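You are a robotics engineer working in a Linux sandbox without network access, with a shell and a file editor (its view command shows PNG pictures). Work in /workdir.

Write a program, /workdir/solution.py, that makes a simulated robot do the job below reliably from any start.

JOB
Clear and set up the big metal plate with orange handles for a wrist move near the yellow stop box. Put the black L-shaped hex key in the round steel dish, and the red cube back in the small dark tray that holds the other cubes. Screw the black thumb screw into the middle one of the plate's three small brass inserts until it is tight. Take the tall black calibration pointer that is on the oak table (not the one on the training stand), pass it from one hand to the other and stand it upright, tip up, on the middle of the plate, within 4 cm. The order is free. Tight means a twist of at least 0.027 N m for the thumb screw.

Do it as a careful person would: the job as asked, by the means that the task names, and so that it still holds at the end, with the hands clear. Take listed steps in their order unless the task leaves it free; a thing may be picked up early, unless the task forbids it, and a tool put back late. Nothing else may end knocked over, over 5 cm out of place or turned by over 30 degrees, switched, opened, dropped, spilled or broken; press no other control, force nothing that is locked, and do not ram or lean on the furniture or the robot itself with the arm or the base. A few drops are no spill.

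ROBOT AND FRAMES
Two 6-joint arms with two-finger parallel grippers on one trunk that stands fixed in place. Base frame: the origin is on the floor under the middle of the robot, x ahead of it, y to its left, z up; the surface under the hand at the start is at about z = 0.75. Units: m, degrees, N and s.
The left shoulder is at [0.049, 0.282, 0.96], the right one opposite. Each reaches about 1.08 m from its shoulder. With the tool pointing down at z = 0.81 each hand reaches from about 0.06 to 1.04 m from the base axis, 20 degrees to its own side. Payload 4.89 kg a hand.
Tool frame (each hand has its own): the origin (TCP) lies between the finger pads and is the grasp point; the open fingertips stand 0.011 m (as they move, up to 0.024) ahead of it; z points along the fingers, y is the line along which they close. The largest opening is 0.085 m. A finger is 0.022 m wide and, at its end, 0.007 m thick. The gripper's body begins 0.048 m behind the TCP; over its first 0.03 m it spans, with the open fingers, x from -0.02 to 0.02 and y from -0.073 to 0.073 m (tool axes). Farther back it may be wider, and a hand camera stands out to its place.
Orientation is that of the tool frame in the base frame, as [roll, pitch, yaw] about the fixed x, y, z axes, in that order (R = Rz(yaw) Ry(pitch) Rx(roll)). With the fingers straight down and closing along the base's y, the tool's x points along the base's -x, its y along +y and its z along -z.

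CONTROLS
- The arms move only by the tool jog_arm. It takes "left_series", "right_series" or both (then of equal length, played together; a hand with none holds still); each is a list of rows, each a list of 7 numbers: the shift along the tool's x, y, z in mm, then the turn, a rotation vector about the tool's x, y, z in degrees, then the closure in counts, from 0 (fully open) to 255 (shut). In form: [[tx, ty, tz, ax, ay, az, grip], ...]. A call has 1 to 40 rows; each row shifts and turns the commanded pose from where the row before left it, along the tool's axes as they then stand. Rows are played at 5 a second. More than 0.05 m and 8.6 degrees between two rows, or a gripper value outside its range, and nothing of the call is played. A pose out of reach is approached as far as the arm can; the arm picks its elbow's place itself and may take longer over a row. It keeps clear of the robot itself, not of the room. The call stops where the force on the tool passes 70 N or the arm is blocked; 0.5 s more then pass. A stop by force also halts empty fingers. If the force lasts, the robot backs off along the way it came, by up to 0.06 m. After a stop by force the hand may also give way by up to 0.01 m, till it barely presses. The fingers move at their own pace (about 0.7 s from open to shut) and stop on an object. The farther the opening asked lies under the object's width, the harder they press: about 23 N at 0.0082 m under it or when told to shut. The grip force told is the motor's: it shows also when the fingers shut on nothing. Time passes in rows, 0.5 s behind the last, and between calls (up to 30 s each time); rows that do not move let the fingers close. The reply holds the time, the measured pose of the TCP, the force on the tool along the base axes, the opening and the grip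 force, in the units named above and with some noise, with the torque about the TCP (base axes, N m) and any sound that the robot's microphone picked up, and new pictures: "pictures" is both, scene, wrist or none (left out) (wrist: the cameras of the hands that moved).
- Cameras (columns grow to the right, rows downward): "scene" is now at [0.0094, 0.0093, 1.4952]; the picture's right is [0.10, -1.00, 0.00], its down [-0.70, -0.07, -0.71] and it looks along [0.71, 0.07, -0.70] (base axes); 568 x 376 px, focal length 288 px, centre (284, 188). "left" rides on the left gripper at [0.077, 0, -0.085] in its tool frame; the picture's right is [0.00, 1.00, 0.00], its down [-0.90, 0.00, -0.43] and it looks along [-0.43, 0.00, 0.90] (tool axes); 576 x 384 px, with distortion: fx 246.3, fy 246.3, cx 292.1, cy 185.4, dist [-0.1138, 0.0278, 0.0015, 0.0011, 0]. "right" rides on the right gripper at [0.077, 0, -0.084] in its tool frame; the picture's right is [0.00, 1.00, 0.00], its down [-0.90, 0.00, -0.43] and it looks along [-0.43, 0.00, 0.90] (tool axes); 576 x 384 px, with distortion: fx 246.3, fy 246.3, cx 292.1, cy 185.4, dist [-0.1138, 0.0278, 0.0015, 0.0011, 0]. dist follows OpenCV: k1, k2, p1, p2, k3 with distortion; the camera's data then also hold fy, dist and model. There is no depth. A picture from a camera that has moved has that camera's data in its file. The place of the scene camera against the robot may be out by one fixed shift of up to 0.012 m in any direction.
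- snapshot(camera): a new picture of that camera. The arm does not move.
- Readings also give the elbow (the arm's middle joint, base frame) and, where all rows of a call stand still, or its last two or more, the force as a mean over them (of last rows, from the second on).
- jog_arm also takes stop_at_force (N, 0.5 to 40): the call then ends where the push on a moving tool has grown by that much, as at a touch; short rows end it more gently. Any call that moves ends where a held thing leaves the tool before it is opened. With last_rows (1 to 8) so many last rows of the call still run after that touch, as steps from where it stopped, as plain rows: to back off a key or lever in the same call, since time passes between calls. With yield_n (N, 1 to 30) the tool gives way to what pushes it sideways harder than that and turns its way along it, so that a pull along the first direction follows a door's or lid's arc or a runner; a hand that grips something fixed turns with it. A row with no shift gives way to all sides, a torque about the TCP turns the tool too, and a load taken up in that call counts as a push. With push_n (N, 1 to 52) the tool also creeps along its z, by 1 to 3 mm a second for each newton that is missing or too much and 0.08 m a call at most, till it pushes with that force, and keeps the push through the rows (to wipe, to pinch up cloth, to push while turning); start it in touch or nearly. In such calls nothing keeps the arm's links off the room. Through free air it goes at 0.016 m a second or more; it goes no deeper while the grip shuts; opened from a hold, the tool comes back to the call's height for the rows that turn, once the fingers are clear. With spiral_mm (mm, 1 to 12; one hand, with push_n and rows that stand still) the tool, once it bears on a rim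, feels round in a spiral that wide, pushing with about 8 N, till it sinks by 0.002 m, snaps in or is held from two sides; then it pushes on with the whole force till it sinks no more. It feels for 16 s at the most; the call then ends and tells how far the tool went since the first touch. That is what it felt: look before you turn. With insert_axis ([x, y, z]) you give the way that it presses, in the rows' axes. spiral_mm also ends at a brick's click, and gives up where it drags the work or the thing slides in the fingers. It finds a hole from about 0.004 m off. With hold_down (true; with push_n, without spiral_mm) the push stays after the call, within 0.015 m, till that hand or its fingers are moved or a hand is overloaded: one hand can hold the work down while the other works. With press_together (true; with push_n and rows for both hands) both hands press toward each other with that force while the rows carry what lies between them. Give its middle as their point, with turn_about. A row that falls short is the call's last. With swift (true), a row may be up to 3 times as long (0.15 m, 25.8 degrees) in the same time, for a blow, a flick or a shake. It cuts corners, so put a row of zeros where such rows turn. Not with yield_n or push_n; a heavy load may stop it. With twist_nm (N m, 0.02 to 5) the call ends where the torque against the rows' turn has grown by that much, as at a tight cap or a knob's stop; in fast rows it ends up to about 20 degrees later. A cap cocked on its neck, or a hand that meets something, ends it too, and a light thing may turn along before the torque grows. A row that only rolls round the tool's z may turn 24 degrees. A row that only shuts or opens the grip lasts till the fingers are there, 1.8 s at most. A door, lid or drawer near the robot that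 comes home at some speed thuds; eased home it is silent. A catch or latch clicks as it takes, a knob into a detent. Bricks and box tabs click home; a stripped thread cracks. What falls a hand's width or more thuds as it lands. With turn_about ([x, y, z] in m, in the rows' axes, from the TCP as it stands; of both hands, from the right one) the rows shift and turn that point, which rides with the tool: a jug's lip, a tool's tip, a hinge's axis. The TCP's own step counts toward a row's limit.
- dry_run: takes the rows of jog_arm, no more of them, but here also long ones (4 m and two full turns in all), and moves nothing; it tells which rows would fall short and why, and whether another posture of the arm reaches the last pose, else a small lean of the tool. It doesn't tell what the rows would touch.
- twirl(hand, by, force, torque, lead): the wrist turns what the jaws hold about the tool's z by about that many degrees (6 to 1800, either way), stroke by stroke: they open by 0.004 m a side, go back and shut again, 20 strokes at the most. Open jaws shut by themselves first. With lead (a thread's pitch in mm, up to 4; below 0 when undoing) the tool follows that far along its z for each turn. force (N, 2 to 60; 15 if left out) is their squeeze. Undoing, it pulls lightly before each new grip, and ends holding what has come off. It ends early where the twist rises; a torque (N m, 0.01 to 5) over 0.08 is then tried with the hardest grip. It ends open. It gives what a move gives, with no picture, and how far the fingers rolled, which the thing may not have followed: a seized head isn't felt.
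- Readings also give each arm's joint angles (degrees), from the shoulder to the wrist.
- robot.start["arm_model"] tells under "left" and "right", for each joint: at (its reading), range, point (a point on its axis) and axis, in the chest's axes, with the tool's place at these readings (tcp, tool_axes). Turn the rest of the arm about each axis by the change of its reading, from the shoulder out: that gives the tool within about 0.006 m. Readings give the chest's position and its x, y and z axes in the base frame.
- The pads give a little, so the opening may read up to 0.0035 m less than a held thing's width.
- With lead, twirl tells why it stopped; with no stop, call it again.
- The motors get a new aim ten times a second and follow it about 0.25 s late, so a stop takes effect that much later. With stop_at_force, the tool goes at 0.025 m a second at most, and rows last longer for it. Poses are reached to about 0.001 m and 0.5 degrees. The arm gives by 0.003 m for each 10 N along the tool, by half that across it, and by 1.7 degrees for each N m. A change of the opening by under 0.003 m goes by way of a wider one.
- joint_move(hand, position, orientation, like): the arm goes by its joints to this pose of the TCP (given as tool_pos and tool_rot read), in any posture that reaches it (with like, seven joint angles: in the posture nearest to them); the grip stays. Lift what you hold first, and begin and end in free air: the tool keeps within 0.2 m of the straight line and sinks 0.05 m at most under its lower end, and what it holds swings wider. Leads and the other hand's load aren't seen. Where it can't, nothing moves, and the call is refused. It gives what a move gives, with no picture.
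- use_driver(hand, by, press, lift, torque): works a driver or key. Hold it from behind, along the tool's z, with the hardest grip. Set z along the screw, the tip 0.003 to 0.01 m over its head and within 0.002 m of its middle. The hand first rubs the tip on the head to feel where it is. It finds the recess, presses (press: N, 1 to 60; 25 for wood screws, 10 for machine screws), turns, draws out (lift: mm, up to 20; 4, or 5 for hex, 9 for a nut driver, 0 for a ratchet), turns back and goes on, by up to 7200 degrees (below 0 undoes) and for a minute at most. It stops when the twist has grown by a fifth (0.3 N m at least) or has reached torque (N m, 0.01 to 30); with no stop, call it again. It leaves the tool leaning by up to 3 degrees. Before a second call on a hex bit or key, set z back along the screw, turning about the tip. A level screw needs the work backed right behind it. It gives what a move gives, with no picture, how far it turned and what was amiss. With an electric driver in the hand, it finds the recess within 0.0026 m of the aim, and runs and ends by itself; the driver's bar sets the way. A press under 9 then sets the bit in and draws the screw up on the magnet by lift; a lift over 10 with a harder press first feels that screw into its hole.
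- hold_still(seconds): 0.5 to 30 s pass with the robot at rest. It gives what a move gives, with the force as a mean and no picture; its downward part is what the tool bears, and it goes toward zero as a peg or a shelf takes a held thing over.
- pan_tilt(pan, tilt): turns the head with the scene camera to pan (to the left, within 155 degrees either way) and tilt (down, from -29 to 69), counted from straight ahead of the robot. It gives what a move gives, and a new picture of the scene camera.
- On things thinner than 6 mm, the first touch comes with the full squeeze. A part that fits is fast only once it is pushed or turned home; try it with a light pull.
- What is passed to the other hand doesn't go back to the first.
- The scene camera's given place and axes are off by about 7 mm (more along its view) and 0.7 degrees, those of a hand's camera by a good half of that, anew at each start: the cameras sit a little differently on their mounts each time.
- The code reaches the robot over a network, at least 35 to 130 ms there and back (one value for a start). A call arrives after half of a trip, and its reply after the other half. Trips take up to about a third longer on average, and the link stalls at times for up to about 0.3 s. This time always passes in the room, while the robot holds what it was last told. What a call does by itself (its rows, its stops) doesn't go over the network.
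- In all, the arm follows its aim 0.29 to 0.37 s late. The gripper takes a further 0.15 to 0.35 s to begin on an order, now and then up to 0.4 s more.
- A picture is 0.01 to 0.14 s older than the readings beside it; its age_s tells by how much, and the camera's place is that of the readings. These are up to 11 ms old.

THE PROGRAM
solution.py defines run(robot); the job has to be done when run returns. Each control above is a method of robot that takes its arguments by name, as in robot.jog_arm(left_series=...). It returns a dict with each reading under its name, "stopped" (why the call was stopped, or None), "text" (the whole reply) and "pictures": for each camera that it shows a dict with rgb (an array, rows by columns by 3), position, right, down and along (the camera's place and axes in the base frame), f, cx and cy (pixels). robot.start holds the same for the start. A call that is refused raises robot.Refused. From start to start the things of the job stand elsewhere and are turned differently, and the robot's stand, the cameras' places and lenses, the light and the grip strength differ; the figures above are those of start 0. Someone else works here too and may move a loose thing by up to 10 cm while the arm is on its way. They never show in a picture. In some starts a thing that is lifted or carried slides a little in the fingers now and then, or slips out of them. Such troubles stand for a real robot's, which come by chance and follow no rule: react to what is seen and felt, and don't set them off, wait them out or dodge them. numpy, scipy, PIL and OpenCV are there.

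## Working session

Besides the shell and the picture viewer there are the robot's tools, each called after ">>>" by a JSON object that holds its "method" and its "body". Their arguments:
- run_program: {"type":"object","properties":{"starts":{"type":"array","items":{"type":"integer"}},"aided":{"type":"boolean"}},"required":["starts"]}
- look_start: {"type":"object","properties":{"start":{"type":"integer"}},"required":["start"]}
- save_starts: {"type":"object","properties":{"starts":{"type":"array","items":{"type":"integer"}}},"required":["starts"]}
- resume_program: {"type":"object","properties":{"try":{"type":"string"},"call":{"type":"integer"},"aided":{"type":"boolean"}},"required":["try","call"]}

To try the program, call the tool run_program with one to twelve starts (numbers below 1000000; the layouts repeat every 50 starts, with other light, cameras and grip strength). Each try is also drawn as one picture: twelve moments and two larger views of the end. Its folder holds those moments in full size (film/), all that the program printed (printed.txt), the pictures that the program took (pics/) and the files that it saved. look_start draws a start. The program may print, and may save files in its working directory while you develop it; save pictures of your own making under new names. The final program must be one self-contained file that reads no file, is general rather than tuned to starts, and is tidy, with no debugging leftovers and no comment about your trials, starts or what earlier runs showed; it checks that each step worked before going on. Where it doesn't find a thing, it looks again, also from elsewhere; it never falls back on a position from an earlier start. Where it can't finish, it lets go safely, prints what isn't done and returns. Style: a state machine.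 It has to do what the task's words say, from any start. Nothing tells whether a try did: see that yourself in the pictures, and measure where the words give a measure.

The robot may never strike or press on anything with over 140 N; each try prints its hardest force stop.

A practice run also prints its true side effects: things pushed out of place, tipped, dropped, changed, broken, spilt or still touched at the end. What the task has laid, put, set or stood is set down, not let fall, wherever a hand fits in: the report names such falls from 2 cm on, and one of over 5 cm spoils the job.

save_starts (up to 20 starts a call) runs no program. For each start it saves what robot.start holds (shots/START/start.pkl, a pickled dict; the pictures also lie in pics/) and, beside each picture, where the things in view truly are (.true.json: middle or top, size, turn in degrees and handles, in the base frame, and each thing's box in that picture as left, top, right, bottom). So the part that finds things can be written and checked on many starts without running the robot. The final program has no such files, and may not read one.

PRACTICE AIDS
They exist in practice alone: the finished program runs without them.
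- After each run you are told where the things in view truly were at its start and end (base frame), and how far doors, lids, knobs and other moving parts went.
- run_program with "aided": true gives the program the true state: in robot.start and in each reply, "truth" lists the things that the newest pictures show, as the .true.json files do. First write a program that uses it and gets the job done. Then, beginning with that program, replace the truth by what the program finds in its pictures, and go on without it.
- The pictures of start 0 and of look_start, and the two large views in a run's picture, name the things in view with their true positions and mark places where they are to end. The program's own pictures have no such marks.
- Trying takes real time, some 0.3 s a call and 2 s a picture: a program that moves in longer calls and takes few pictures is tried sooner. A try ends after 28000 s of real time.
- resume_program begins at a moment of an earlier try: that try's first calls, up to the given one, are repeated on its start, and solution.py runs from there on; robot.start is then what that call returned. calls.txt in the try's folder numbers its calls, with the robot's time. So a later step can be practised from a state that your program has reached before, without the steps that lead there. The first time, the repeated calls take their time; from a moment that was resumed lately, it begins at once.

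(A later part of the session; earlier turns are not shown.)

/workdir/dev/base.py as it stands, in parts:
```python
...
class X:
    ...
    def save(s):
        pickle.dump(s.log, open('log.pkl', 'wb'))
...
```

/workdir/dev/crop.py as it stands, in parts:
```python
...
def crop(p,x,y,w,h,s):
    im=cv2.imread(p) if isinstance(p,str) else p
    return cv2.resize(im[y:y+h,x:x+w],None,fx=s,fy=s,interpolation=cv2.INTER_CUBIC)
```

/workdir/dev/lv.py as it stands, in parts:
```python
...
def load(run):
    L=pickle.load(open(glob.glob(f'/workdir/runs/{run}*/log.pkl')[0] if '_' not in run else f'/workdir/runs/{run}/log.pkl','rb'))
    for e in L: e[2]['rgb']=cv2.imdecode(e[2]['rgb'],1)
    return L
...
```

>>> {"method": "run_program", "body": {"starts": [30,31,32,33,34,35,36,37,38,39]}}

```text
start 30: the program ran to its end; ended at 710 s after 261 calls; force stops 0; side effects: none; picture: runs/039_start30/film.png
truly, at the start (base frame, m): hex key middle [0.82, -0.18, 0.784], turned -90.0 degrees; parts dish top [0.424, -0.395, 0.764], turned 5.0 degrees; red practice cube middle [0.8, -0.01, 0.797], turned -90.0 degrees; cube tray top [0.512, 0.185, 0.752], turned -90.0 degrees; calibration pointer middle [0.407, -0.203, 0.818], turned 119.0 degrees; fixture plate middle [0.857, -0.01, 0.785], turned -90.0 degrees; yellow box stop release knob middle [0.685, 0.197, 0.874], turned to -0.0 degrees (shut 0.0, open 40.0); yellow stop box middle [0.685, 0.204, 0.823], turned -90.0 degrees; black practice cube middle [0.531, 0.185, 0.768], turned -89.0 degrees; green practice cube middle [0.493, 0.147, 0.768], turned -88.0 degrees; blue practice cube middle [0.493, 0.185, 0.768], turned -90.0 degrees; yellow practice cube middle [0.531, 0.223, 0.768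], turned -91.0 degrees; cube tray middle [0.512, 0.185, 0.758], turned -90.0 degrees; thumb screw middle [0.4, 0.02, 0.764], turned -90.0 degrees; steel parts dish middle [0.424, -0.395, 0.771], turned 5.0 degrees
truly, at the end (base frame, m): hex key middle [0.422, -0.396, 0.766], turned -101.0 degrees; parts dish top [0.424, -0.395, 0.764], turned 5.0 degrees; red practice cube middle [0.529, 0.145, 0.768], turned -91.0 degrees; cube tray top [0.512, 0.185, 0.752], turned -90.0 degrees; calibration pointer middle [0.856, -0.009, 0.85], turned 11.0 degrees; fixture plate middle [0.857, -0.01, 0.785], turned -90.0 degrees; steel parts dish middle [0.424, -0.395, 0.771], turned 5.0 degrees; turntable power switch middle [0.302, -0.85, 0.823], turned to 0.0 degrees (shut 0.0, open 60.0)
truly, parts that move: yellow box stop release knob turns from 0 (shut) to 40 (open) degrees: -0 at the start, -0 to -0 on the way, -0 at the end; yellow box stop button slides from 0 (shut) to 5 (open) mm: -0 at the start, -0 to -0 on the way, -0 at the end; turntable power switch turns from 0 (shut) to 60 (open) degrees: 0 at the start, 0 to 0 on the way, 0 at the end; mouse wheel turns from 0 (shut) to 360 (open) degrees: -0 at the start, -0 to -0 on the way, -0 at the end
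PICK: the hex key is no longer where it was
All done.

start 31: the program ran to its end; ended at 731 s after 259 calls; force stops 0; side effects: none; picture: runs/039_start31/film.png
truly, at the start (base frame, m): hex key middle [0.92, -0.13, 0.784], turned -90.0 degrees; parts dish top [0.509, -0.401, 0.764], turned 82.0 degrees; red practice cube middle [0.9, 0.04, 0.797], turned -90.0 degrees; cube tray top [0.612, 0.235, 0.752], turned -90.0 degrees; calibration pointer middle [0.457, -0.161, 0.818], turned 83.0 degrees; fixture plate middle [0.957, 0.04, 0.785], turned -90.0 degrees; yellow box stop release knob middle [0.785, 0.246, 0.874], turned to -0.0 degrees (shut 0.0, open 40.0); green practice cube middle [0.593, 0.197, 0.768], turned -88.0 degrees; blue practice cube middle [0.593, 0.235, 0.768], turned -90.0 degrees; black practice cube middle [0.631, 0.235, 0.768], turned -89.0 degrees; yellow practice cube middle [0.631, 0.273, 0.768], turned -91.0 degrees; cube tray middle [0.612, 0.235, 0.758], turned -90.0 degrees; yellow stop box middle [0.785, 0.254, 0.823], turned -90.0 degrees; thumb screw middle [0.5, 0.07, 0.764], turned -90.0 degrees; steel parts dish middle [0.509, -0.401, 0.771], turned 82.0 degrees
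truly, at the end (base frame, m): hex key middle [0.506, -0.402, 0.766], turned -80.0 degrees; parts dish top [0.509, -0.401, 0.764], turned 82.0 degrees; red practice cube middle [0.595, 0.274, 0.768], turned -90.0 degrees; cube tray top [0.612, 0.235, 0.752], turned -90.0 degrees; middle threaded brass insert middle [0.779, -0.023, 0.778], turned -90.0 degrees; calibration pointer middle [0.955, 0.038, 0.85], turned -30.0 degrees; fixture plate middle [0.957, 0.04, 0.785], turned -90.0 degrees; steel parts dish middle [0.509, -0.401, 0.771], turned 82.0 degrees; turntable power switch middle [0.402, -0.8, 0.823], turned to 0.0 degrees (shut 0.0, open 60.0); turntable mode switch middle [0.402, -0.855, 0.823], turned to 0.0 degrees (shut 0.0, open 60.0)
truly, parts that move: yellow box stop release knob turns from 0 (shut) to 40 (open) degrees: -0 at the start, -0 to -0 on the way, -0 at the end; turntable power switch turns from 0 (shut) to 60 (open) degrees: 0 at the start, 0 to 0 on the way, 0 at the end; turntable mode switch turns from 0 (shut) to 60 (open) degrees: 0 at the start, 0 to 0 on the way, 0 at the end; yellow box stop button slides from 0 (shut) to 5 (open) mm: -0 at the start, -0 to -0 on the way, -0 at the end; mouse wheel turns from 0 (shut) to 360 (open) degrees: -0 at the start, -0 to -0 on the way, -0 at the end
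All done.

start 32: the program ran to its end; ended at 816 s after 302 calls; force stops 0; side effects: none; picture: runs/039_start32/film.png
truly, at the start (base frame, m): hex key middle [0.92, -0.13, 0.784], turned -90.0 degrees; parts dish top [0.439, -0.286, 0.764], turned 130.0 degrees; red practice cube middle [0.9, 0.04, 0.797], turned -90.0 degrees; cube tray top [0.612, 0.235, 0.752], turned -90.0 degrees; calibration pointer middle [0.546, -0.019, 0.818], turned 174.0 degrees; fixture plate middle [0.957, 0.04, 0.785], turned -90.0 degrees; yellow box stop release knob middle [0.785, 0.247, 0.874], turned to -0.0 degrees (shut 0.0, open 40.0); yellow box stop button middle [0.785, 0.247, 0.862], slid to -0.0 (shut 0.0, open 0.005); steel parts dish middle [0.439, -0.286, 0.771], turned 130.0 degrees; blue practice cube middle [0.593, 0.235, 0.768], turned -90.0 degrees; yellow practice cube middle [0.631, 0.273, 0.768], turned -91.0 degrees; black practice cube middle [0.631, 0.235, 0.768], turned -89.0 degrees; green practice cube middle [0.593, 0.197, 0.768], turned -88.0 degrees; cube tray middle [0.612, 0.235, 0.758], turned -90.0 degrees; yellow stop box middle [0.785, 0.254, 0.823], turned -90.0 degrees; thumb screw middle [0.5, 0.07, 0.764], turned -90.0 degrees
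truly, at the end (base frame, m): hex key middle [0.439, -0.288, 0.766], turned -98.0 degrees; parts dish top [0.439, -0.286, 0.764], turned 130.0 degrees; red practice cube middle [0.63, 0.195, 0.768], turned -90.0 degrees; cube tray top [0.612, 0.235, 0.752], turned -90.0 degrees; calibration pointer middle [0.958, 0.038, 0.85], turned -147.0 degrees; fixture plate middle [0.957, 0.04, 0.785], turned -90.0 degrees; turntable power switch middle [0.402, -0.8, 0.823], turned to 0.0 degrees (shut 0.0, open 60.0); steel parts dish middle [0.439, -0.286, 0.771], turned 130.0 degrees; turntable mode switch middle [0.402, -0.855, 0.823], turned to 0.0 degrees (shut 0.0, open 60.0)
truly, parts that move: yellow box stop release knob turns from 0 (shut) to 40 (open) degrees: -0 at the start, -0 to -0 on the way, -0 at the end; yellow box stop button slides from 0 (shut) to 5 (open) mm: -0 at the start, -0 to -0 on the way, -0 at the end; turntable power switch turns from 0 (shut) to 60 (open) degrees: 0 at the start, 0 to 0 on the way, 0 at the end; turntable mode switch turns from 0 (shut) to 60 (open) degrees: 0 at the start, 0 to 0 on the way, 0 at the end; mouse wheel turns from 0 (shut) to 360 (open) degrees: -0 at the start, -0 to -0 on the way, -0 at the end
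PLACE: the red cube slipped out of the left hand
PICK: the red cube is no longer where it was
All done.

start 33: the program ran to its end; ended at 835 s after 308 calls; force stops 0; side effects: none; picture: runs/039_start33/film.png
truly, at the start (base frame, m): hex key middle [0.87, -0.13, 0.784], turned -90.0 degrees; parts dish top [0.463, -0.309, 0.764], turned 128.0 degrees; red practice cube middle [0.85, 0.04, 0.797], turned -90.0 degrees; cube tray top [0.562, 0.235, 0.752], turned -90.0 degrees; calibration pointer middle [0.317, -0.144, 0.818], turned 98.0 degrees; fixture plate middle [0.907, 0.04, 0.785], turned -90.0 degrees; yellow box stop release knob middle [0.735, 0.247, 0.874], turned to -0.0 degrees (shut 0.0, open 40.0); yellow stop box middle [0.735, 0.254, 0.823], turned -90.0 degrees; steel parts dish middle [0.463, -0.309, 0.771], turned 128.0 degrees; yellow practice cube middle [0.581, 0.273, 0.768], turned -91.0 degrees; black practice cube middle [0.581, 0.235, 0.768], turned -89.0 degrees; blue practice cube middle [0.543, 0.235, 0.768], turned -90.0 degrees; green practice cube middle [0.543, 0.197, 0.768], turned -88.0 degrees; cube tray middle [0.562, 0.235, 0.758], turned -90.0 degrees; thumb screw middle [0.45, 0.07, 0.764], turned -90.0 degrees
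truly, at the end (base frame, m): hex key middle [0.461, -0.309, 0.766], turned -119.0 degrees; parts dish top [0.463, -0.309, 0.764], turned 128.0 degrees; red practice cube middle [0.578, 0.195, 0.768], turned -91.0 degrees; cube tray top [0.562, 0.235, 0.752], turned -90.0 degrees; middle threaded brass insert middle [0.729, -0.023, 0.778], turned -90.0 degrees; calibration pointer middle [0.908, 0.038, 0.85], turned -34.0 degrees; fixture plate middle [0.907, 0.04, 0.785], turned -90.0 degrees; turntable power switch middle [0.352, -0.8, 0.823], turned to 0.0 degrees (shut 0.0, open 60.0); steel parts dish middle [0.463, -0.309, 0.771], turned 128.0 degrees; turntable mode switch middle [0.352, -0.855, 0.823], turned to 0.0 degrees (shut 0.0, open 60.0)
truly, parts that move: yellow box stop release knob turns from 0 (shut) to 40 (open) degrees: -0 at the start, -0 to -0 on the way, -0 at the end; yellow box stop button slides from 0 (shut) to 5 (open) mm: -0 at the start, -0 to -0 on the way, -0 at the end; mouse wheel turns from 0 (shut) to 360 (open) degrees: -0 at the start, -0 to -0 on the way, -0 at the end; turntable power switch turns from 0 (shut) to 60 (open) degrees: 0 at the start, 0 to 0 on the way, 0 at the end; turntable mode switch turns from 0 (shut) to 60 (open) degrees: 0 at the start, 0 to 0 on the way, 0 at the end
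PLACE: the hex key slipped out of the right hand
PICK: the red cube is no longer where it was
All done.

start 34: the program ran to its end; ended at 755 s after 264 calls; force stops 0; side effects: none; picture: runs/039_start34/film.png
truly, at the start (base frame, m): hex key middle [0.87, -0.13, 0.784], turned -90.0 degrees; parts dish top [0.536, -0.326, 0.764], turned 169.0 degrees; red practice cube middle [0.85, 0.04, 0.797], turned -90.0 degrees; cube tray top [0.562, 0.235, 0.752], turned -90.0 degrees; calibration pointer middle [0.398, -0.118, 0.818], turned 150.0 degrees; fixture plate middle [0.907, 0.04, 0.785], turned -90.0 degrees; yellow box stop release knob middle [0.735, 0.247, 0.874], turned to -0.0 degrees (shut 0.0, open 40.0); yellow stop box middle [0.735, 0.254, 0.823], turned -90.0 degrees; black practice cube middle [0.581, 0.235, 0.768], turned -89.0 degrees; green practice cube middle [0.543, 0.197, 0.768], turned -88.0 degrees; blue practice cube middle [0.543, 0.235, 0.768], turned -90.0 degrees; yellow practice cube middle [0.581, 0.273, 0.768], turned -91.0 degrees; cube tray middle [0.562, 0.235, 0.758], turned -90.0 degrees; steel parts dish middle [0.536, -0.326, 0.771], turned 169.0 degrees; thumb screw middle [0.45, 0.07, 0.764], turned -90.0 degrees
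truly, at the end (base frame, m): hex key middle [0.533, -0.328, 0.766], turned -100.0 degrees; parts dish top [0.536, -0.326, 0.764], turned 169.0 degrees; red practice cube middle [0.578, 0.195, 0.768], turned -90.0 degrees; cube tray top [0.562, 0.235, 0.752], turned -90.0 degrees; middle threaded brass insert middle [0.729, -0.023, 0.778], turned -90.0 degrees; calibration pointer middle [0.907, 0.041, 0.85], turned 29.0 degrees; fixture plate middle [0.907, 0.04, 0.785], turned -90.0 degrees; turntable power switch middle [0.352, -0.8, 0.823], turned to 0.0 degrees (shut 0.0, open 60.0); steel parts dish middle [0.536, -0.326, 0.771], turned 169.0 degrees; turntable mode switch middle [0.352, -0.855, 0.823], turned to 0.0 degrees (shut 0.0, open 60.0)
truly, parts that move: yellow box stop release knob turns from 0 (shut) to 40 (open) degrees: -0 at the start, -0 to -0 on the way, -0 at the end; turntable power switch turns from 0 (shut) to 60 (open) degrees: 0 at the start, 0 to 0 on the way, 0 at the end; yellow box stop button slides from 0 (shut) to 5 (open) mm: -0 at the start, -0 to -0 on the way, -0 at the end; mouse wheel turns from 0 (shut) to 360 (open) degrees: -0 at the start, -0 to -0 on the way, -0 at the end; turntable mode switch turns from 0 (shut) to 60 (open) degrees: 0 at the start, 0 to 0 on the way, 0 at the end
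All done.

start 35: the program ran to its end; ended at 958 s after 361 calls; force stops 0; side effects: none; picture: runs/039_start35/film.png
truly, at the start (base frame, m): hex key middle [0.87, -0.08, 0.784], turned -90.0 degrees; parts dish top [0.411, -0.294, 0.764], turned 173.0 degrees; red practice cube middle [0.85, 0.09, 0.797], turned -90.0 degrees; cube tray top [0.562, 0.285, 0.752], turned -90.0 degrees; calibration pointer middle [0.514, 0.158, 0.818], turned -73.0 degrees; fixture plate middle [0.907, 0.09, 0.785], turned -90.0 degrees; yellow box stop release knob middle [0.735, 0.297, 0.874], turned to -0.0 degrees (shut 0.0, open 40.0); green practice cube middle [0.543, 0.247, 0.768], turned -88.0 degrees; blue practice cube middle [0.543, 0.285, 0.768], turned -90.0 degrees; black practice cube middle [0.581, 0.285, 0.768], turned -89.0 degrees; steel parts dish middle [0.411, -0.294, 0.771], turned 173.0 degrees; thumb screw middle [0.45, 0.12, 0.764], turned -90.0 degrees; yellow practice cube middle [0.581, 0.323, 0.768], turned -91.0 degrees; cube tray middle [0.562, 0.285, 0.758], turned -90.0 degrees; yellow stop box middle [0.735, 0.304, 0.823], turned -90.0 degrees
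truly, at the end (base frame, m): hex key middle [0.406, -0.293, 0.766], turned -99.0 degrees; parts dish top [0.411, -0.294, 0.764], turned 173.0 degrees; red practice cube middle [0.579, 0.245, 0.768], turned -89.0 degrees; cube tray top [0.562, 0.285, 0.752], turned -90.0 degrees; calibration pointer middle [0.906, 0.09, 0.85], turned 180.0 degrees; fixture plate middle [0.907, 0.09, 0.785], turned -90.0 degrees; turntable power switch middle [0.352, -0.75, 0.823], turned to 0.0 degrees (shut 0.0, open 60.0); turntable mode switch middle [0.352, -0.805, 0.823], turned to 0.0 degrees (shut 0.0, open 60.0); steel parts dish middle [0.411, -0.294, 0.771], turned 173.0 degrees; yellow practice cube middle [0.581, 0.323, 0.768], turned -91.0 degrees; blue practice cube middle [0.543, 0.285, 0.768], turned -90.0 degrees; turntable speed switch middle [0.352, -0.86, 0.823], turned to 0.0 degrees (shut 0.0, open 60.0)
truly, parts that move: yellow box stop release knob turns from 0 (shut) to 40 (open) degrees: -0 at the start, -0 to -0 on the way, -0 at the end; turntable power switch turns from 0 (shut) to 60 (open) degrees: 0 at the start, 0 to 0 on the way, 0 at the end; turntable mode switch turns from 0 (shut) to 60 (open) degrees: 0 at the start, 0 to 0 on the way, 0 at the end; yellow box stop button slides from 0 (shut) to 5 (open) mm: -0 at the start, -0 to -0 on the way, -0 at the end; mouse wheel turns from 0 (shut) to 360 (open) degrees: -0 at the start, -0 to -0 on the way, -0 at the end; turntable speed switch turns from 0 (shut) to 60 (open) degrees: 0 at the start, 0 to 0 on the way, 0 at the end
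PLACE: the hex key slipped out of the right hand
PLACE: the hex key slipped out of the right hand
PLACE: the hex key slipped out of the right hand
All done.

start 36: the program ran to its end; ended at 845 s after 321 calls; force stops 0; side effects: none; picture: runs/039_start36/film.png
truly, at the start (base frame, m): hex key middle [0.87, -0.13, 0.784], turned -90.0 degrees; parts dish top [0.353, -0.391, 0.764], turned 89.0 degrees; red practice cube middle [0.85, 0.04, 0.797], turned -90.0 degrees; cube tray top [0.562, 0.235, 0.752], turned -90.0 degrees; calibration pointer middle [0.413, 0.002, 0.818], turned -147.0 degrees; fixture plate middle [0.907, 0.04, 0.785], turned -90.0 degrees; yellow box stop release knob middle [0.735, 0.247, 0.874], turned to -0.0 degrees (shut 0.0, open 40.0); steel parts dish middle [0.353, -0.391, 0.771], turned 89.0 degrees; blue practice cube middle [0.543, 0.235, 0.768], turned -90.0 degrees; green practice cube middle [0.543, 0.197, 0.768], turned -88.0 degrees; black practice cube middle [0.581, 0.235, 0.768], turned -89.0 degrees; yellow practice cube middle [0.581, 0.273, 0.768], turned -91.0 degrees; cube tray middle [0.562, 0.235, 0.758], turned -90.0 degrees; yellow stop box middle [0.735, 0.254, 0.823], turned -90.0 degrees; thumb screw middle [0.45, 0.07, 0.764], turned -90.0 degrees
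truly, at the end (base frame, m): hex key middle [0.353, -0.388, 0.766], turned 140.0 degrees; parts dish top [0.353, -0.391, 0.764], turned 89.0 degrees; red practice cube middle [0.544, 0.274, 0.768], turned -91.0 degrees; cube tray top [0.562, 0.235, 0.752], turned -90.0 degrees; middle threaded brass insert middle [0.729, -0.023, 0.778], turned -90.0 degrees; calibration pointer middle [0.907, 0.038, 0.85], turned -38.0 degrees; fixture plate middle [0.907, 0.04, 0.785], turned -90.0 degrees; steel parts dish middle [0.353, -0.391, 0.771], turned 89.0 degrees; turntable power switch middle [0.352, -0.8, 0.823], turned to 0.0 degrees (shut 0.0, open 60.0); turntable mode switch middle [0.352, -0.855, 0.823], turned to 0.0 degrees (shut 0.0, open 60.0)
truly, parts that move: yellow box stop release knob turns from 0 (shut) to 40 (open) degrees: -0 at the start, -0 to -0 on the way, -0 at the end; yellow box stop button slides from 0 (shut) to 5 (open) mm: -0 at the start, -0 to -0 on the way, -0 at the end; turntable power switch turns from 0 (shut) to 60 (open) degrees: 0 at the start, 0 to 0 on the way, 0 at the end; turntable mode switch turns from 0 (shut) to 60 (open) degrees: 0 at the start, 0 to 0 on the way, 0 at the end; mouse wheel turns from 0 (shut) to 360 (open) degrees: -0 at the start, -0 to -0 on the way, -0 at the end
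PICK: the red cube is no longer where it was
PLACE: the red cube slipped out of the left hand
PLACE: the red cube slipped out of the left hand
All done.

start 37: the program ran to its end; ended at 789 s after 297 calls; force stops 0; side effects: none; picture: runs/039_start37/film.png
truly, at the start (base frame, m): hex key middle [0.87, -0.13, 0.784], turned -90.0 degrees; parts dish top [0.357, -0.15, 0.764], turned 11.0 degrees; red practice cube middle [0.85, 0.04, 0.797], turned -90.0 degrees; cube tray top [0.562, 0.235, 0.752], turned -90.0 degrees; calibration pointer middle [0.274, 0.023, 0.818], turned 99.0 degrees; fixture plate middle [0.907, 0.04, 0.785], turned -90.0 degrees; yellow box stop release knob middle [0.735, 0.247, 0.874], turned to -0.0 degrees (shut 0.0, open 40.0); green practice cube middle [0.543, 0.197, 0.768], turned -88.0 degrees; blue practice cube middle [0.543, 0.235, 0.768], turned -90.0 degrees; black practice cube middle [0.581, 0.235, 0.768], turned -89.0 degrees; yellow practice cube middle [0.581, 0.273, 0.768], turned -91.0 degrees; cube tray middle [0.562, 0.235, 0.758], turned -90.0 degrees; yellow stop box middle [0.735, 0.254, 0.823], turned -90.0 degrees; steel parts dish middle [0.357, -0.15, 0.771], turned 11.0 degrees; thumb screw middle [0.45, 0.07, 0.764], turned -90.0 degrees
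truly, at the end (base frame, m): hex key middle [0.355, -0.15, 0.766], turned -121.0 degrees; parts dish top [0.357, -0.15, 0.764], turned 11.0 degrees; red practice cube middle [0.544, 0.275, 0.768], turned -90.0 degrees; cube tray top [0.562, 0.235, 0.752], turned -90.0 degrees; calibration pointer middle [0.905, 0.04, 0.85], turned -180.0 degrees; fixture plate middle [0.907, 0.04, 0.785], turned -90.0 degrees; turntable power switch middle [0.352, -0.8, 0.823], turned to 0.0 degrees (shut 0.0, open 60.0); turntable mode switch middle [0.352, -0.855, 0.823], turned to 0.0 degrees (shut 0.0, open 60.0)
truly, parts that move: yellow box stop release knob turns from 0 (shut) to 40 (open) degrees: -0 at the start, -0 to -0 on the way, -0 at the end; turntable power switch turns from 0 (shut) to 60 (open) degrees: 0 at the start, 0 to 0 on the way, 0 at the end; yellow box stop button slides from 0 (shut) to 5 (open) mm: -0 at the start, -0 to -0 on the way, -0 at the end; mouse wheel turns from 0 (shut) to 360 (open) degrees: -0 at the start, -0 to -0 on the way, -0 at the end; turntable mode switch turns from 0 (shut) to 60 (open) degrees: 0 at the start, 0 to 0 on the way, 0 at the end
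PICK: the red cube is no longer where it was
All done.

start 38: the program ran to its end; ended at 739 s after 267 calls; force stops 0; side effects: none; picture: runs/039_start38/film.png
truly, at the start (base frame, m): hex key middle [0.82, -0.13, 0.784], turned -90.0 degrees; parts dish top [0.467, -0.367, 0.764], turned -84.0 degrees; red practice cube middle [0.8, 0.04, 0.797], turned -90.0 degrees; cube tray top [0.512, 0.235, 0.752], turned -90.0 degrees; middle threaded brass insert middle [0.679, -0.023, 0.778], turned -90.0 degrees; calibration pointer middle [0.444, -0.095, 0.818], turned -15.0 degrees; fixture plate middle [0.857, 0.04, 0.785], turned -90.0 degrees; yellow box stop release knob middle [0.685, 0.247, 0.874], turned to -0.0 degrees (shut 0.0, open 40.0); yellow stop box middle [0.685, 0.254, 0.823], turned -90.0 degrees; green practice cube middle [0.493, 0.197, 0.768], turned -88.0 degrees; black practice cube middle [0.531, 0.235, 0.768], turned -89.0 degrees; blue practice cube middle [0.493, 0.235, 0.768], turned -90.0 degrees; yellow practice cube middle [0.531, 0.273, 0.768], turned -91.0 degrees; steel parts dish middle [0.467, -0.367, 0.771], turned -84.0 degrees; cube tray middle [0.512, 0.235, 0.758], turned -90.0 degrees; thumb screw middle [0.4, 0.07, 0.764], turned -90.0 degrees
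truly, at the end (base frame, m): hex key middle [0.464, -0.367, 0.766], turned -115.0 degrees; parts dish top [0.467, -0.367, 0.764], turned -84.0 degrees; red practice cube middle [0.495, 0.274, 0.768], turned -91.0 degrees; cube tray top [0.512, 0.235, 0.752], turned -90.0 degrees; middle threaded brass insert middle [0.679, -0.023, 0.778], turned -90.0 degrees; calibration pointer middle [0.858, 0.038, 0.85], turned -140.0 degrees; fixture plate middle [0.857, 0.04, 0.785], turned -90.0 degrees; steel parts dish middle [0.467, -0.367, 0.771], turned -84.0 degrees; turntable power switch middle [0.302, -0.8, 0.823], turned to 0.0 degrees (shut 0.0, open 60.0); turntable mode switch middle [0.302, -0.855, 0.823], turned to 0.0 degrees (shut 0.0, open 60.0); yellow practice cube middle [0.531, 0.273, 0.768], turned -91.0 degrees
truly, parts that move: yellow box stop release knob turns from 0 (shut) to 40 (open) degrees: -0 at the start, -0 to -0 on the way, -0 at the end; yellow box stop button slides from 0 (shut) to 5 (open) mm: -0 at the start, -0 to -0 on the way, -0 at the end; mouse wheel turns from 0 (shut) to 360 (open) degrees: -0 at the start, -0 to -0 on the way, -0 at the end; turntable power switch turns from 0 (shut) to 60 (open) degrees: 0 at the start, 0 to 0 on the way, 0 at the end; turntable mode switch turns from 0 (shut) to 60 (open) degrees: 0 at the start, 0 to 0 on the way, 0 at the end
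All done.

start 39: the program ran to its end; ended at 747 s after 257 calls; force stops 0; side effects: none; picture: runs/039_start39/film.png
truly, at the start (base frame, m): hex key middle [0.92, -0.13, 0.784], turned -90.0 degrees; parts dish top [0.469, -0.44, 0.764], turned -162.0 degrees; red practice cube middle [0.9, 0.04, 0.797], turned -90.0 degrees; cube tray top [0.612, 0.235, 0.752], turned -90.0 degrees; calibration pointer middle [0.417, -0.116, 0.818], turned -136.0 degrees; fixture plate middle [0.957, 0.04, 0.785], turned -90.0 degrees; yellow box stop release knob middle [0.785, 0.246, 0.874], turned to -0.0 degrees (shut 0.0, open 40.0); blue practice cube middle [0.593, 0.235, 0.768], turned -90.0 degrees; green practice cube middle [0.593, 0.197, 0.768], turned -88.0 degrees; black practice cube middle [0.631, 0.235, 0.768], turned -89.0 degrees; yellow practice cube middle [0.631, 0.273, 0.768], turned -91.0 degrees; cube tray middle [0.612, 0.235, 0.758], turned -90.0 degrees; thumb screw middle [0.5, 0.07, 0.764], turned -90.0 degrees; yellow stop box middle [0.785, 0.254, 0.823], turned -90.0 degrees; steel parts dish middle [0.469, -0.44, 0.771], turned -162.0 degrees
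truly, at the end (base frame, m): hex key middle [0.469, -0.44, 0.766], turned -100.0 degrees; parts dish top [0.469, -0.44, 0.764], turned -162.0 degrees; red practice cube middle [0.629, 0.195, 0.768], turned -91.0 degrees; cube tray top [0.612, 0.235, 0.752], turned -90.0 degrees; middle threaded brass insert middle [0.779, -0.023, 0.778], turned -90.0 degrees; calibration pointer middle [0.958, 0.04, 0.85], turned 121.0 degrees; fixture plate middle [0.957, 0.04, 0.785], turned -90.0 degrees; steel parts dish middle [0.469, -0.44, 0.771], turned -162.0 degrees; turntable power switch middle [0.402, -0.8, 0.823], turned to 0.0 degrees (shut 0.0, open 60.0); turntable mode switch middle [0.402, -0.855, 0.823], turned to 0.0 degrees (shut 0.0, open 60.0)
truly, parts that move: yellow box stop release knob turns from 0 (shut) to 40 (open) degrees: -0 at the start, -0 to -0 on the way, -0 at the end; turntable power switch turns from 0 (shut) to 60 (open) degrees: 0 at the start, 0 to 0 on the way, 0 at the end; turntable mode switch turns from 0 (shut) to 60 (open) degrees: 0 at the start, 0 to 0 on the way, 0 at the end; yellow box stop button slides from 0 (shut) to 5 (open) mm: -0 at the start, -0 to -0 on the way, -0 at the end; turntable speed switch turns from 0 (shut) to 60 (open) degrees: 0 at the start, 0 to 0 on the way, 0 at the end; turntable disc turns from 0 (shut) to 360 (open) degrees: 0 at the start, 0 to 0 on the way, 0 at the end; mouse wheel turns from 0 (shut) to 360 (open) degrees: -0 at the start, -0 to -0 on the way, -0 at the end
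All done.
```

```bash
cd /workdir; cat > dev/screws.py <<'E'
import sys, json, glob, re, numpy as np, cv2
from PIL import Image, ImageDraw
run=sys.argv[1]; plates=eval(sys.argv[2])
M=Image.new('RGB',(5*320,4*240)); 
for k,(n,(px,py)) in enumerate(plates.items()):
    ins=np.array([px-.178,py-.063,.782]); d=f'runs/{run}_start{n}'
    calls=open(d+'/calls.txt').read().split('\n'); tw=[l for l in calls if 'twirl' in l]
    cands=[]
    for f in sorted(glob.glob(d+'/pics/*_*.json'))[-9:]:
        if 'true' in f or 'scene' in f: continue
        c=json.load(open(f)); R=np.array([c['right'],c['down'],c['along']]); K=np.array([[c['f'],0,c['cx']],[0,c.get('fy',c['f']),c['cy']],[0,0,1]])
        P=(ins+np.array([[0,0,.012],[0,.08,0],[0,-.08,0]])-c['position'])@R.T
        if P[:,2].min()<.05 or np.abs(P[0,:2]/P[0,2]).max()>1.2: continue
        uv=cv2.projectPoints(P,np.zeros(3),np.zeros(3),K,np.array(c['dist']))[0][:,0]
        if 20<uv[0,0]<556 and 15<uv[0,1]<370: cands.append((P[0,2]+.3*(uv[0,1]>235),f,uv,P[0,2]))
    print(n,len(tw),'twirls, last',tw[-1],'| end',calls[-2],len(cands))
    for j,(_,f,uv,z) in enumerate(sorted(cands,key=lambda c:c[0])[:2]):
        h=246*.1/z; im=Image.open(f[:-4]+'png').convert('RGB').crop((int(uv[0,0]-h),int(uv[0,1]-.75*h),int(uv[0,0]+h),int(uv[0,1]+.75*h))).resize((320,240),Image.BICUBIC)
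        ImageDraw.Draw(im).text((4,4),f'{n} {f.split("/")[-1][:-5]}',fill=(255,0,0)); M.paste(im,(k%5*320,(k//5*2+j)*240))
M.save('dev/m.png')
E
python3 dev/screws.py 039 "{30:(.857,-.01),31:(.957,.04),32:(.957,.04),33:(.907,.04),34:(.907,.04),35:(.907,.09),36:(.907,.04),37:(.907,.04),38:(.857,.04),39:(.957,.04)}"
```

```text
30 3 twirls, last 233 656.9 s twirl | end 261 710.4 s jog_arm 5
31 4 twirls, last 230 675.3 s twirl | end 259 731.4 s jog_arm 8
32 4 twirls, last 275 760.9 s twirl | end 302 816.3 s jog_arm 9
33 4 twirls, last 283 787.2 s twirl | end 308 834.7 s jog_arm 7
34 4 twirls, last 239 704.5 s twirl | end 264 754.5 s jog_arm 7
35 4 twirls, last 332 902.1 s twirl | end 361 957.6 s jog_arm 9
36 4 twirls, last 292 788.4 s twirl | end 321 844.5 s jog_arm 8
37 4 twirls, last 266 730.6 s twirl | end 297 788.5 s jog_arm 8
38 4 twirls, last 238 682.0 s twirl | end 267 739.2 s jog_arm 9
39 4 twirls, last 232 697.7 s twirl | end 257 747.0 s jog_arm 7
```

View /workdir/dev/m.png

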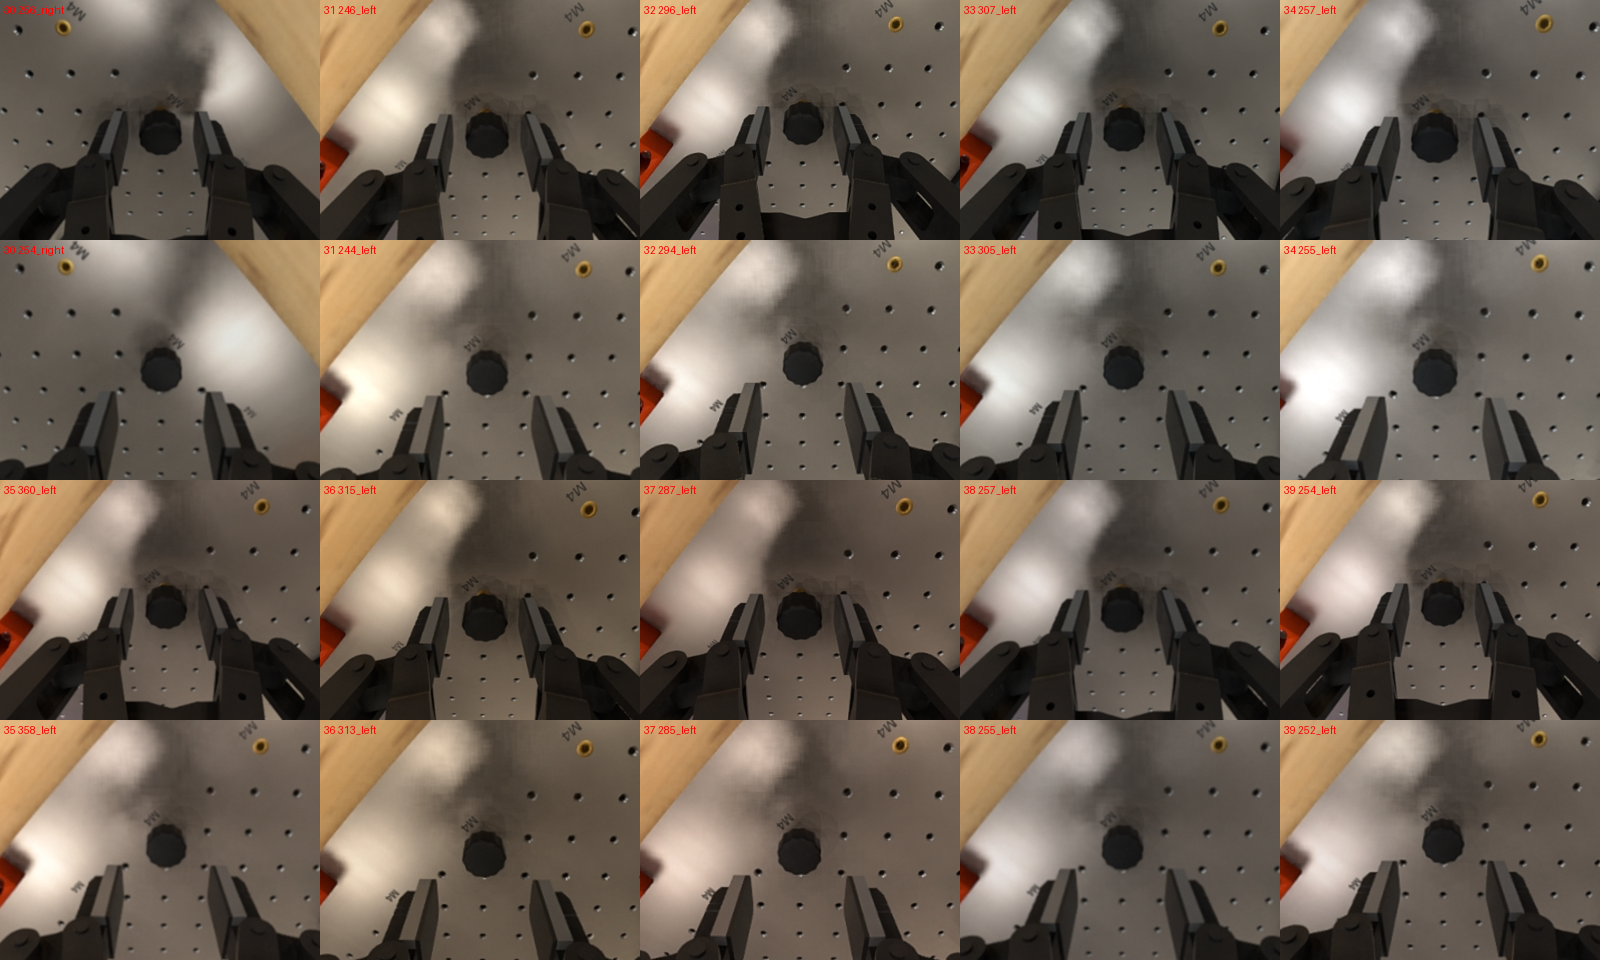

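```bash
cd /workdir; sed -i 's/\[-9:\]/[-5:]/' dev/screws.py; python3 dev/screws.py 039 "{30:(.857,-.01),31:(.957,.04),32:(.957,.04),33:(.907,.04),34:(.907,.04),35:(.907,.09),36:(.907,.04),37:(.907,.04),38:(.857,.04),39:(.957,.04)}" | cut -c1-80; python3 - <<'E'
from PIL import Image, ImageDraw
import glob
M=Image.new('RGB',(5*340,2*260))
for k,n in enumerate(range(30,40)):
    f=sorted(glob.glob(f'/workdir/runs/039_start{n}/film/*.png'))[-1]; im=Image.open(f).convert('RGB'); w,h=im.size
    im=im.crop((int(.2*w),int(.15*h),int(.8*w),int(.85*h))).resize((340,260),Image.LANCZOS); ImageDraw.Draw(im).text((4,4),str(n),fill=(255,0,0)); M.paste(im,(k%5*340,k//5*260))
M.save('/workdir/dev/m2.png')
E
```

```text
30 3 twirls, last 233 656.9 s twirl | end 261 710.4 s jog_arm 1
31 4 twirls, last 230 675.3 s twirl | end 259 731.4 s jog_arm 5
32 4 twirls, last 275 760.9 s twirl | end 302 816.3 s jog_arm 5
33 4 twirls, last 283 787.2 s twirl | end 308 834.7 s jog_arm 4
34 4 twirls, last 239 704.5 s twirl | end 264 754.5 s jog_arm 4
35 4 twirls, last 332 902.1 s twirl | end 361 957.6 s jog_arm 5
36 4 twirls, last 292 788.4 s twirl | end 321 844.5 s jog_arm 4
37 4 twirls, last 266 730.6 s twirl | end 297 788.5 s jog_arm 5
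38 4 twirls, last 238 682.0 s twirl | end 267 739.2 s jog_arm 5
39 4 twirls, last 232 697.7 s twirl | end 257 747.0 s jog_arm 4
```

View /workdir/dev/m.png

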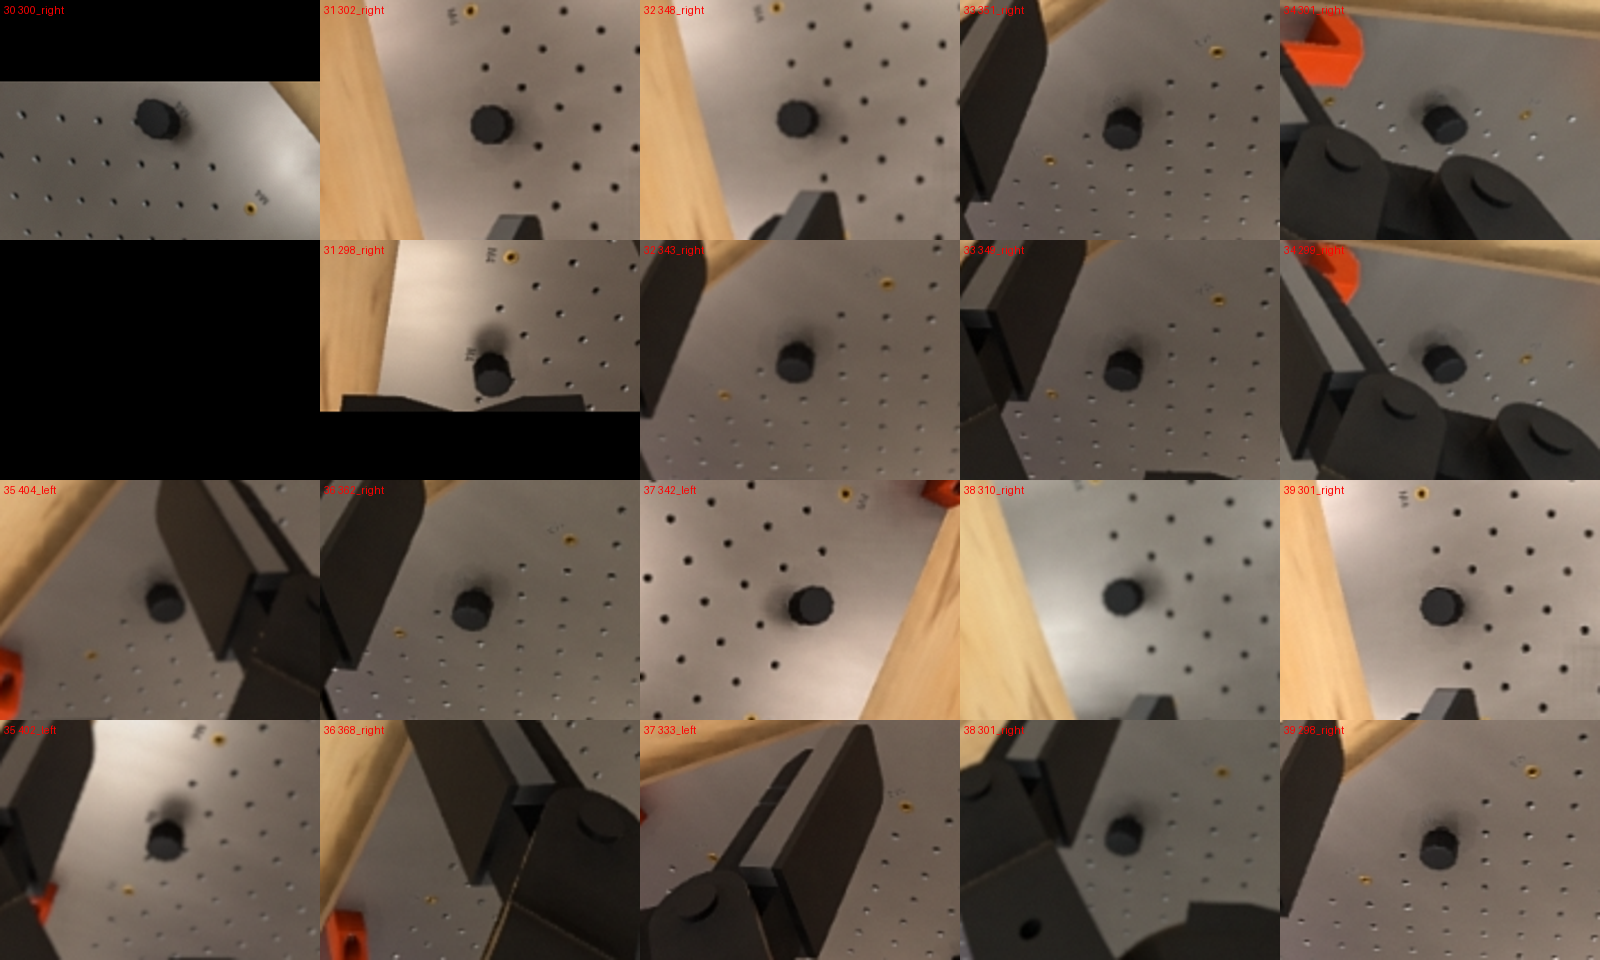

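View /workdir/dev/m2.png

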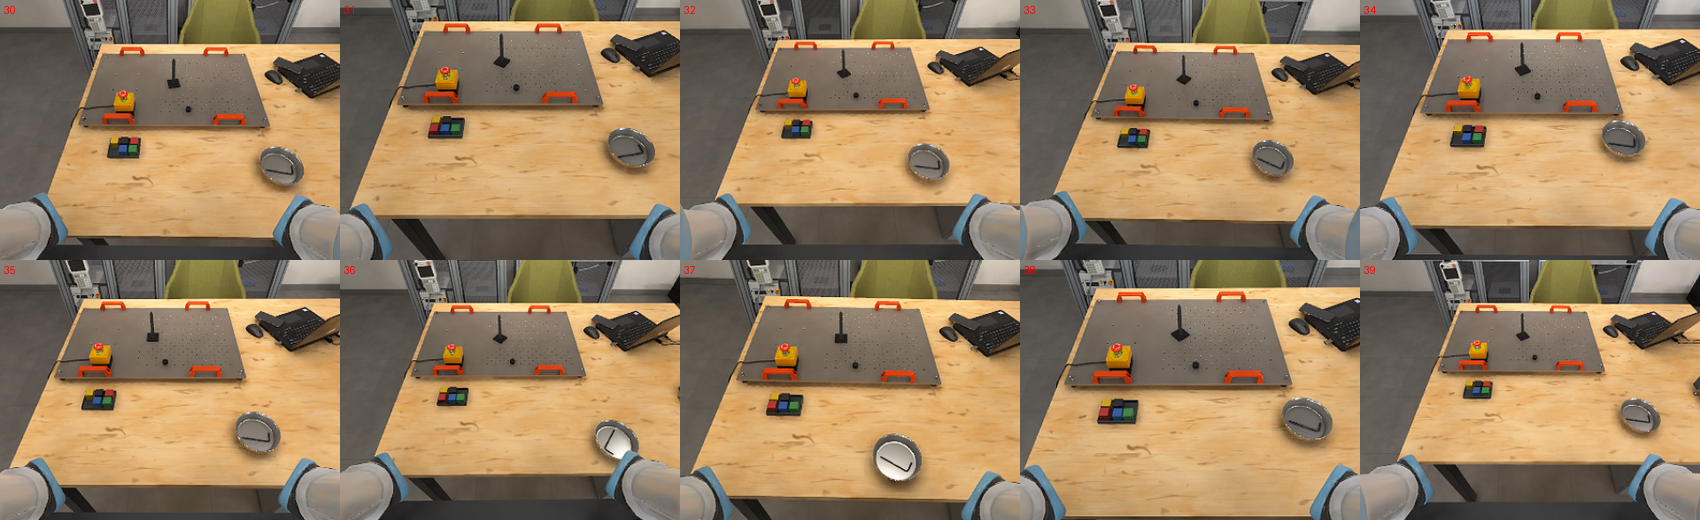

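```bash
cd /workdir; cmp solution.py runs/039_start39/solution.py && echo same; grep -n "open(\|pickle\|truth\|import os\|print(" solution.py
```

```text
same
1334:                print(f"{state.name}: {failure}")
1363:                print(f"MAP: {failure}")
1580:                print(f"FINISH: {failure}")
1582:        print(f"Not done: {undone}." if undone else "All done.")
```

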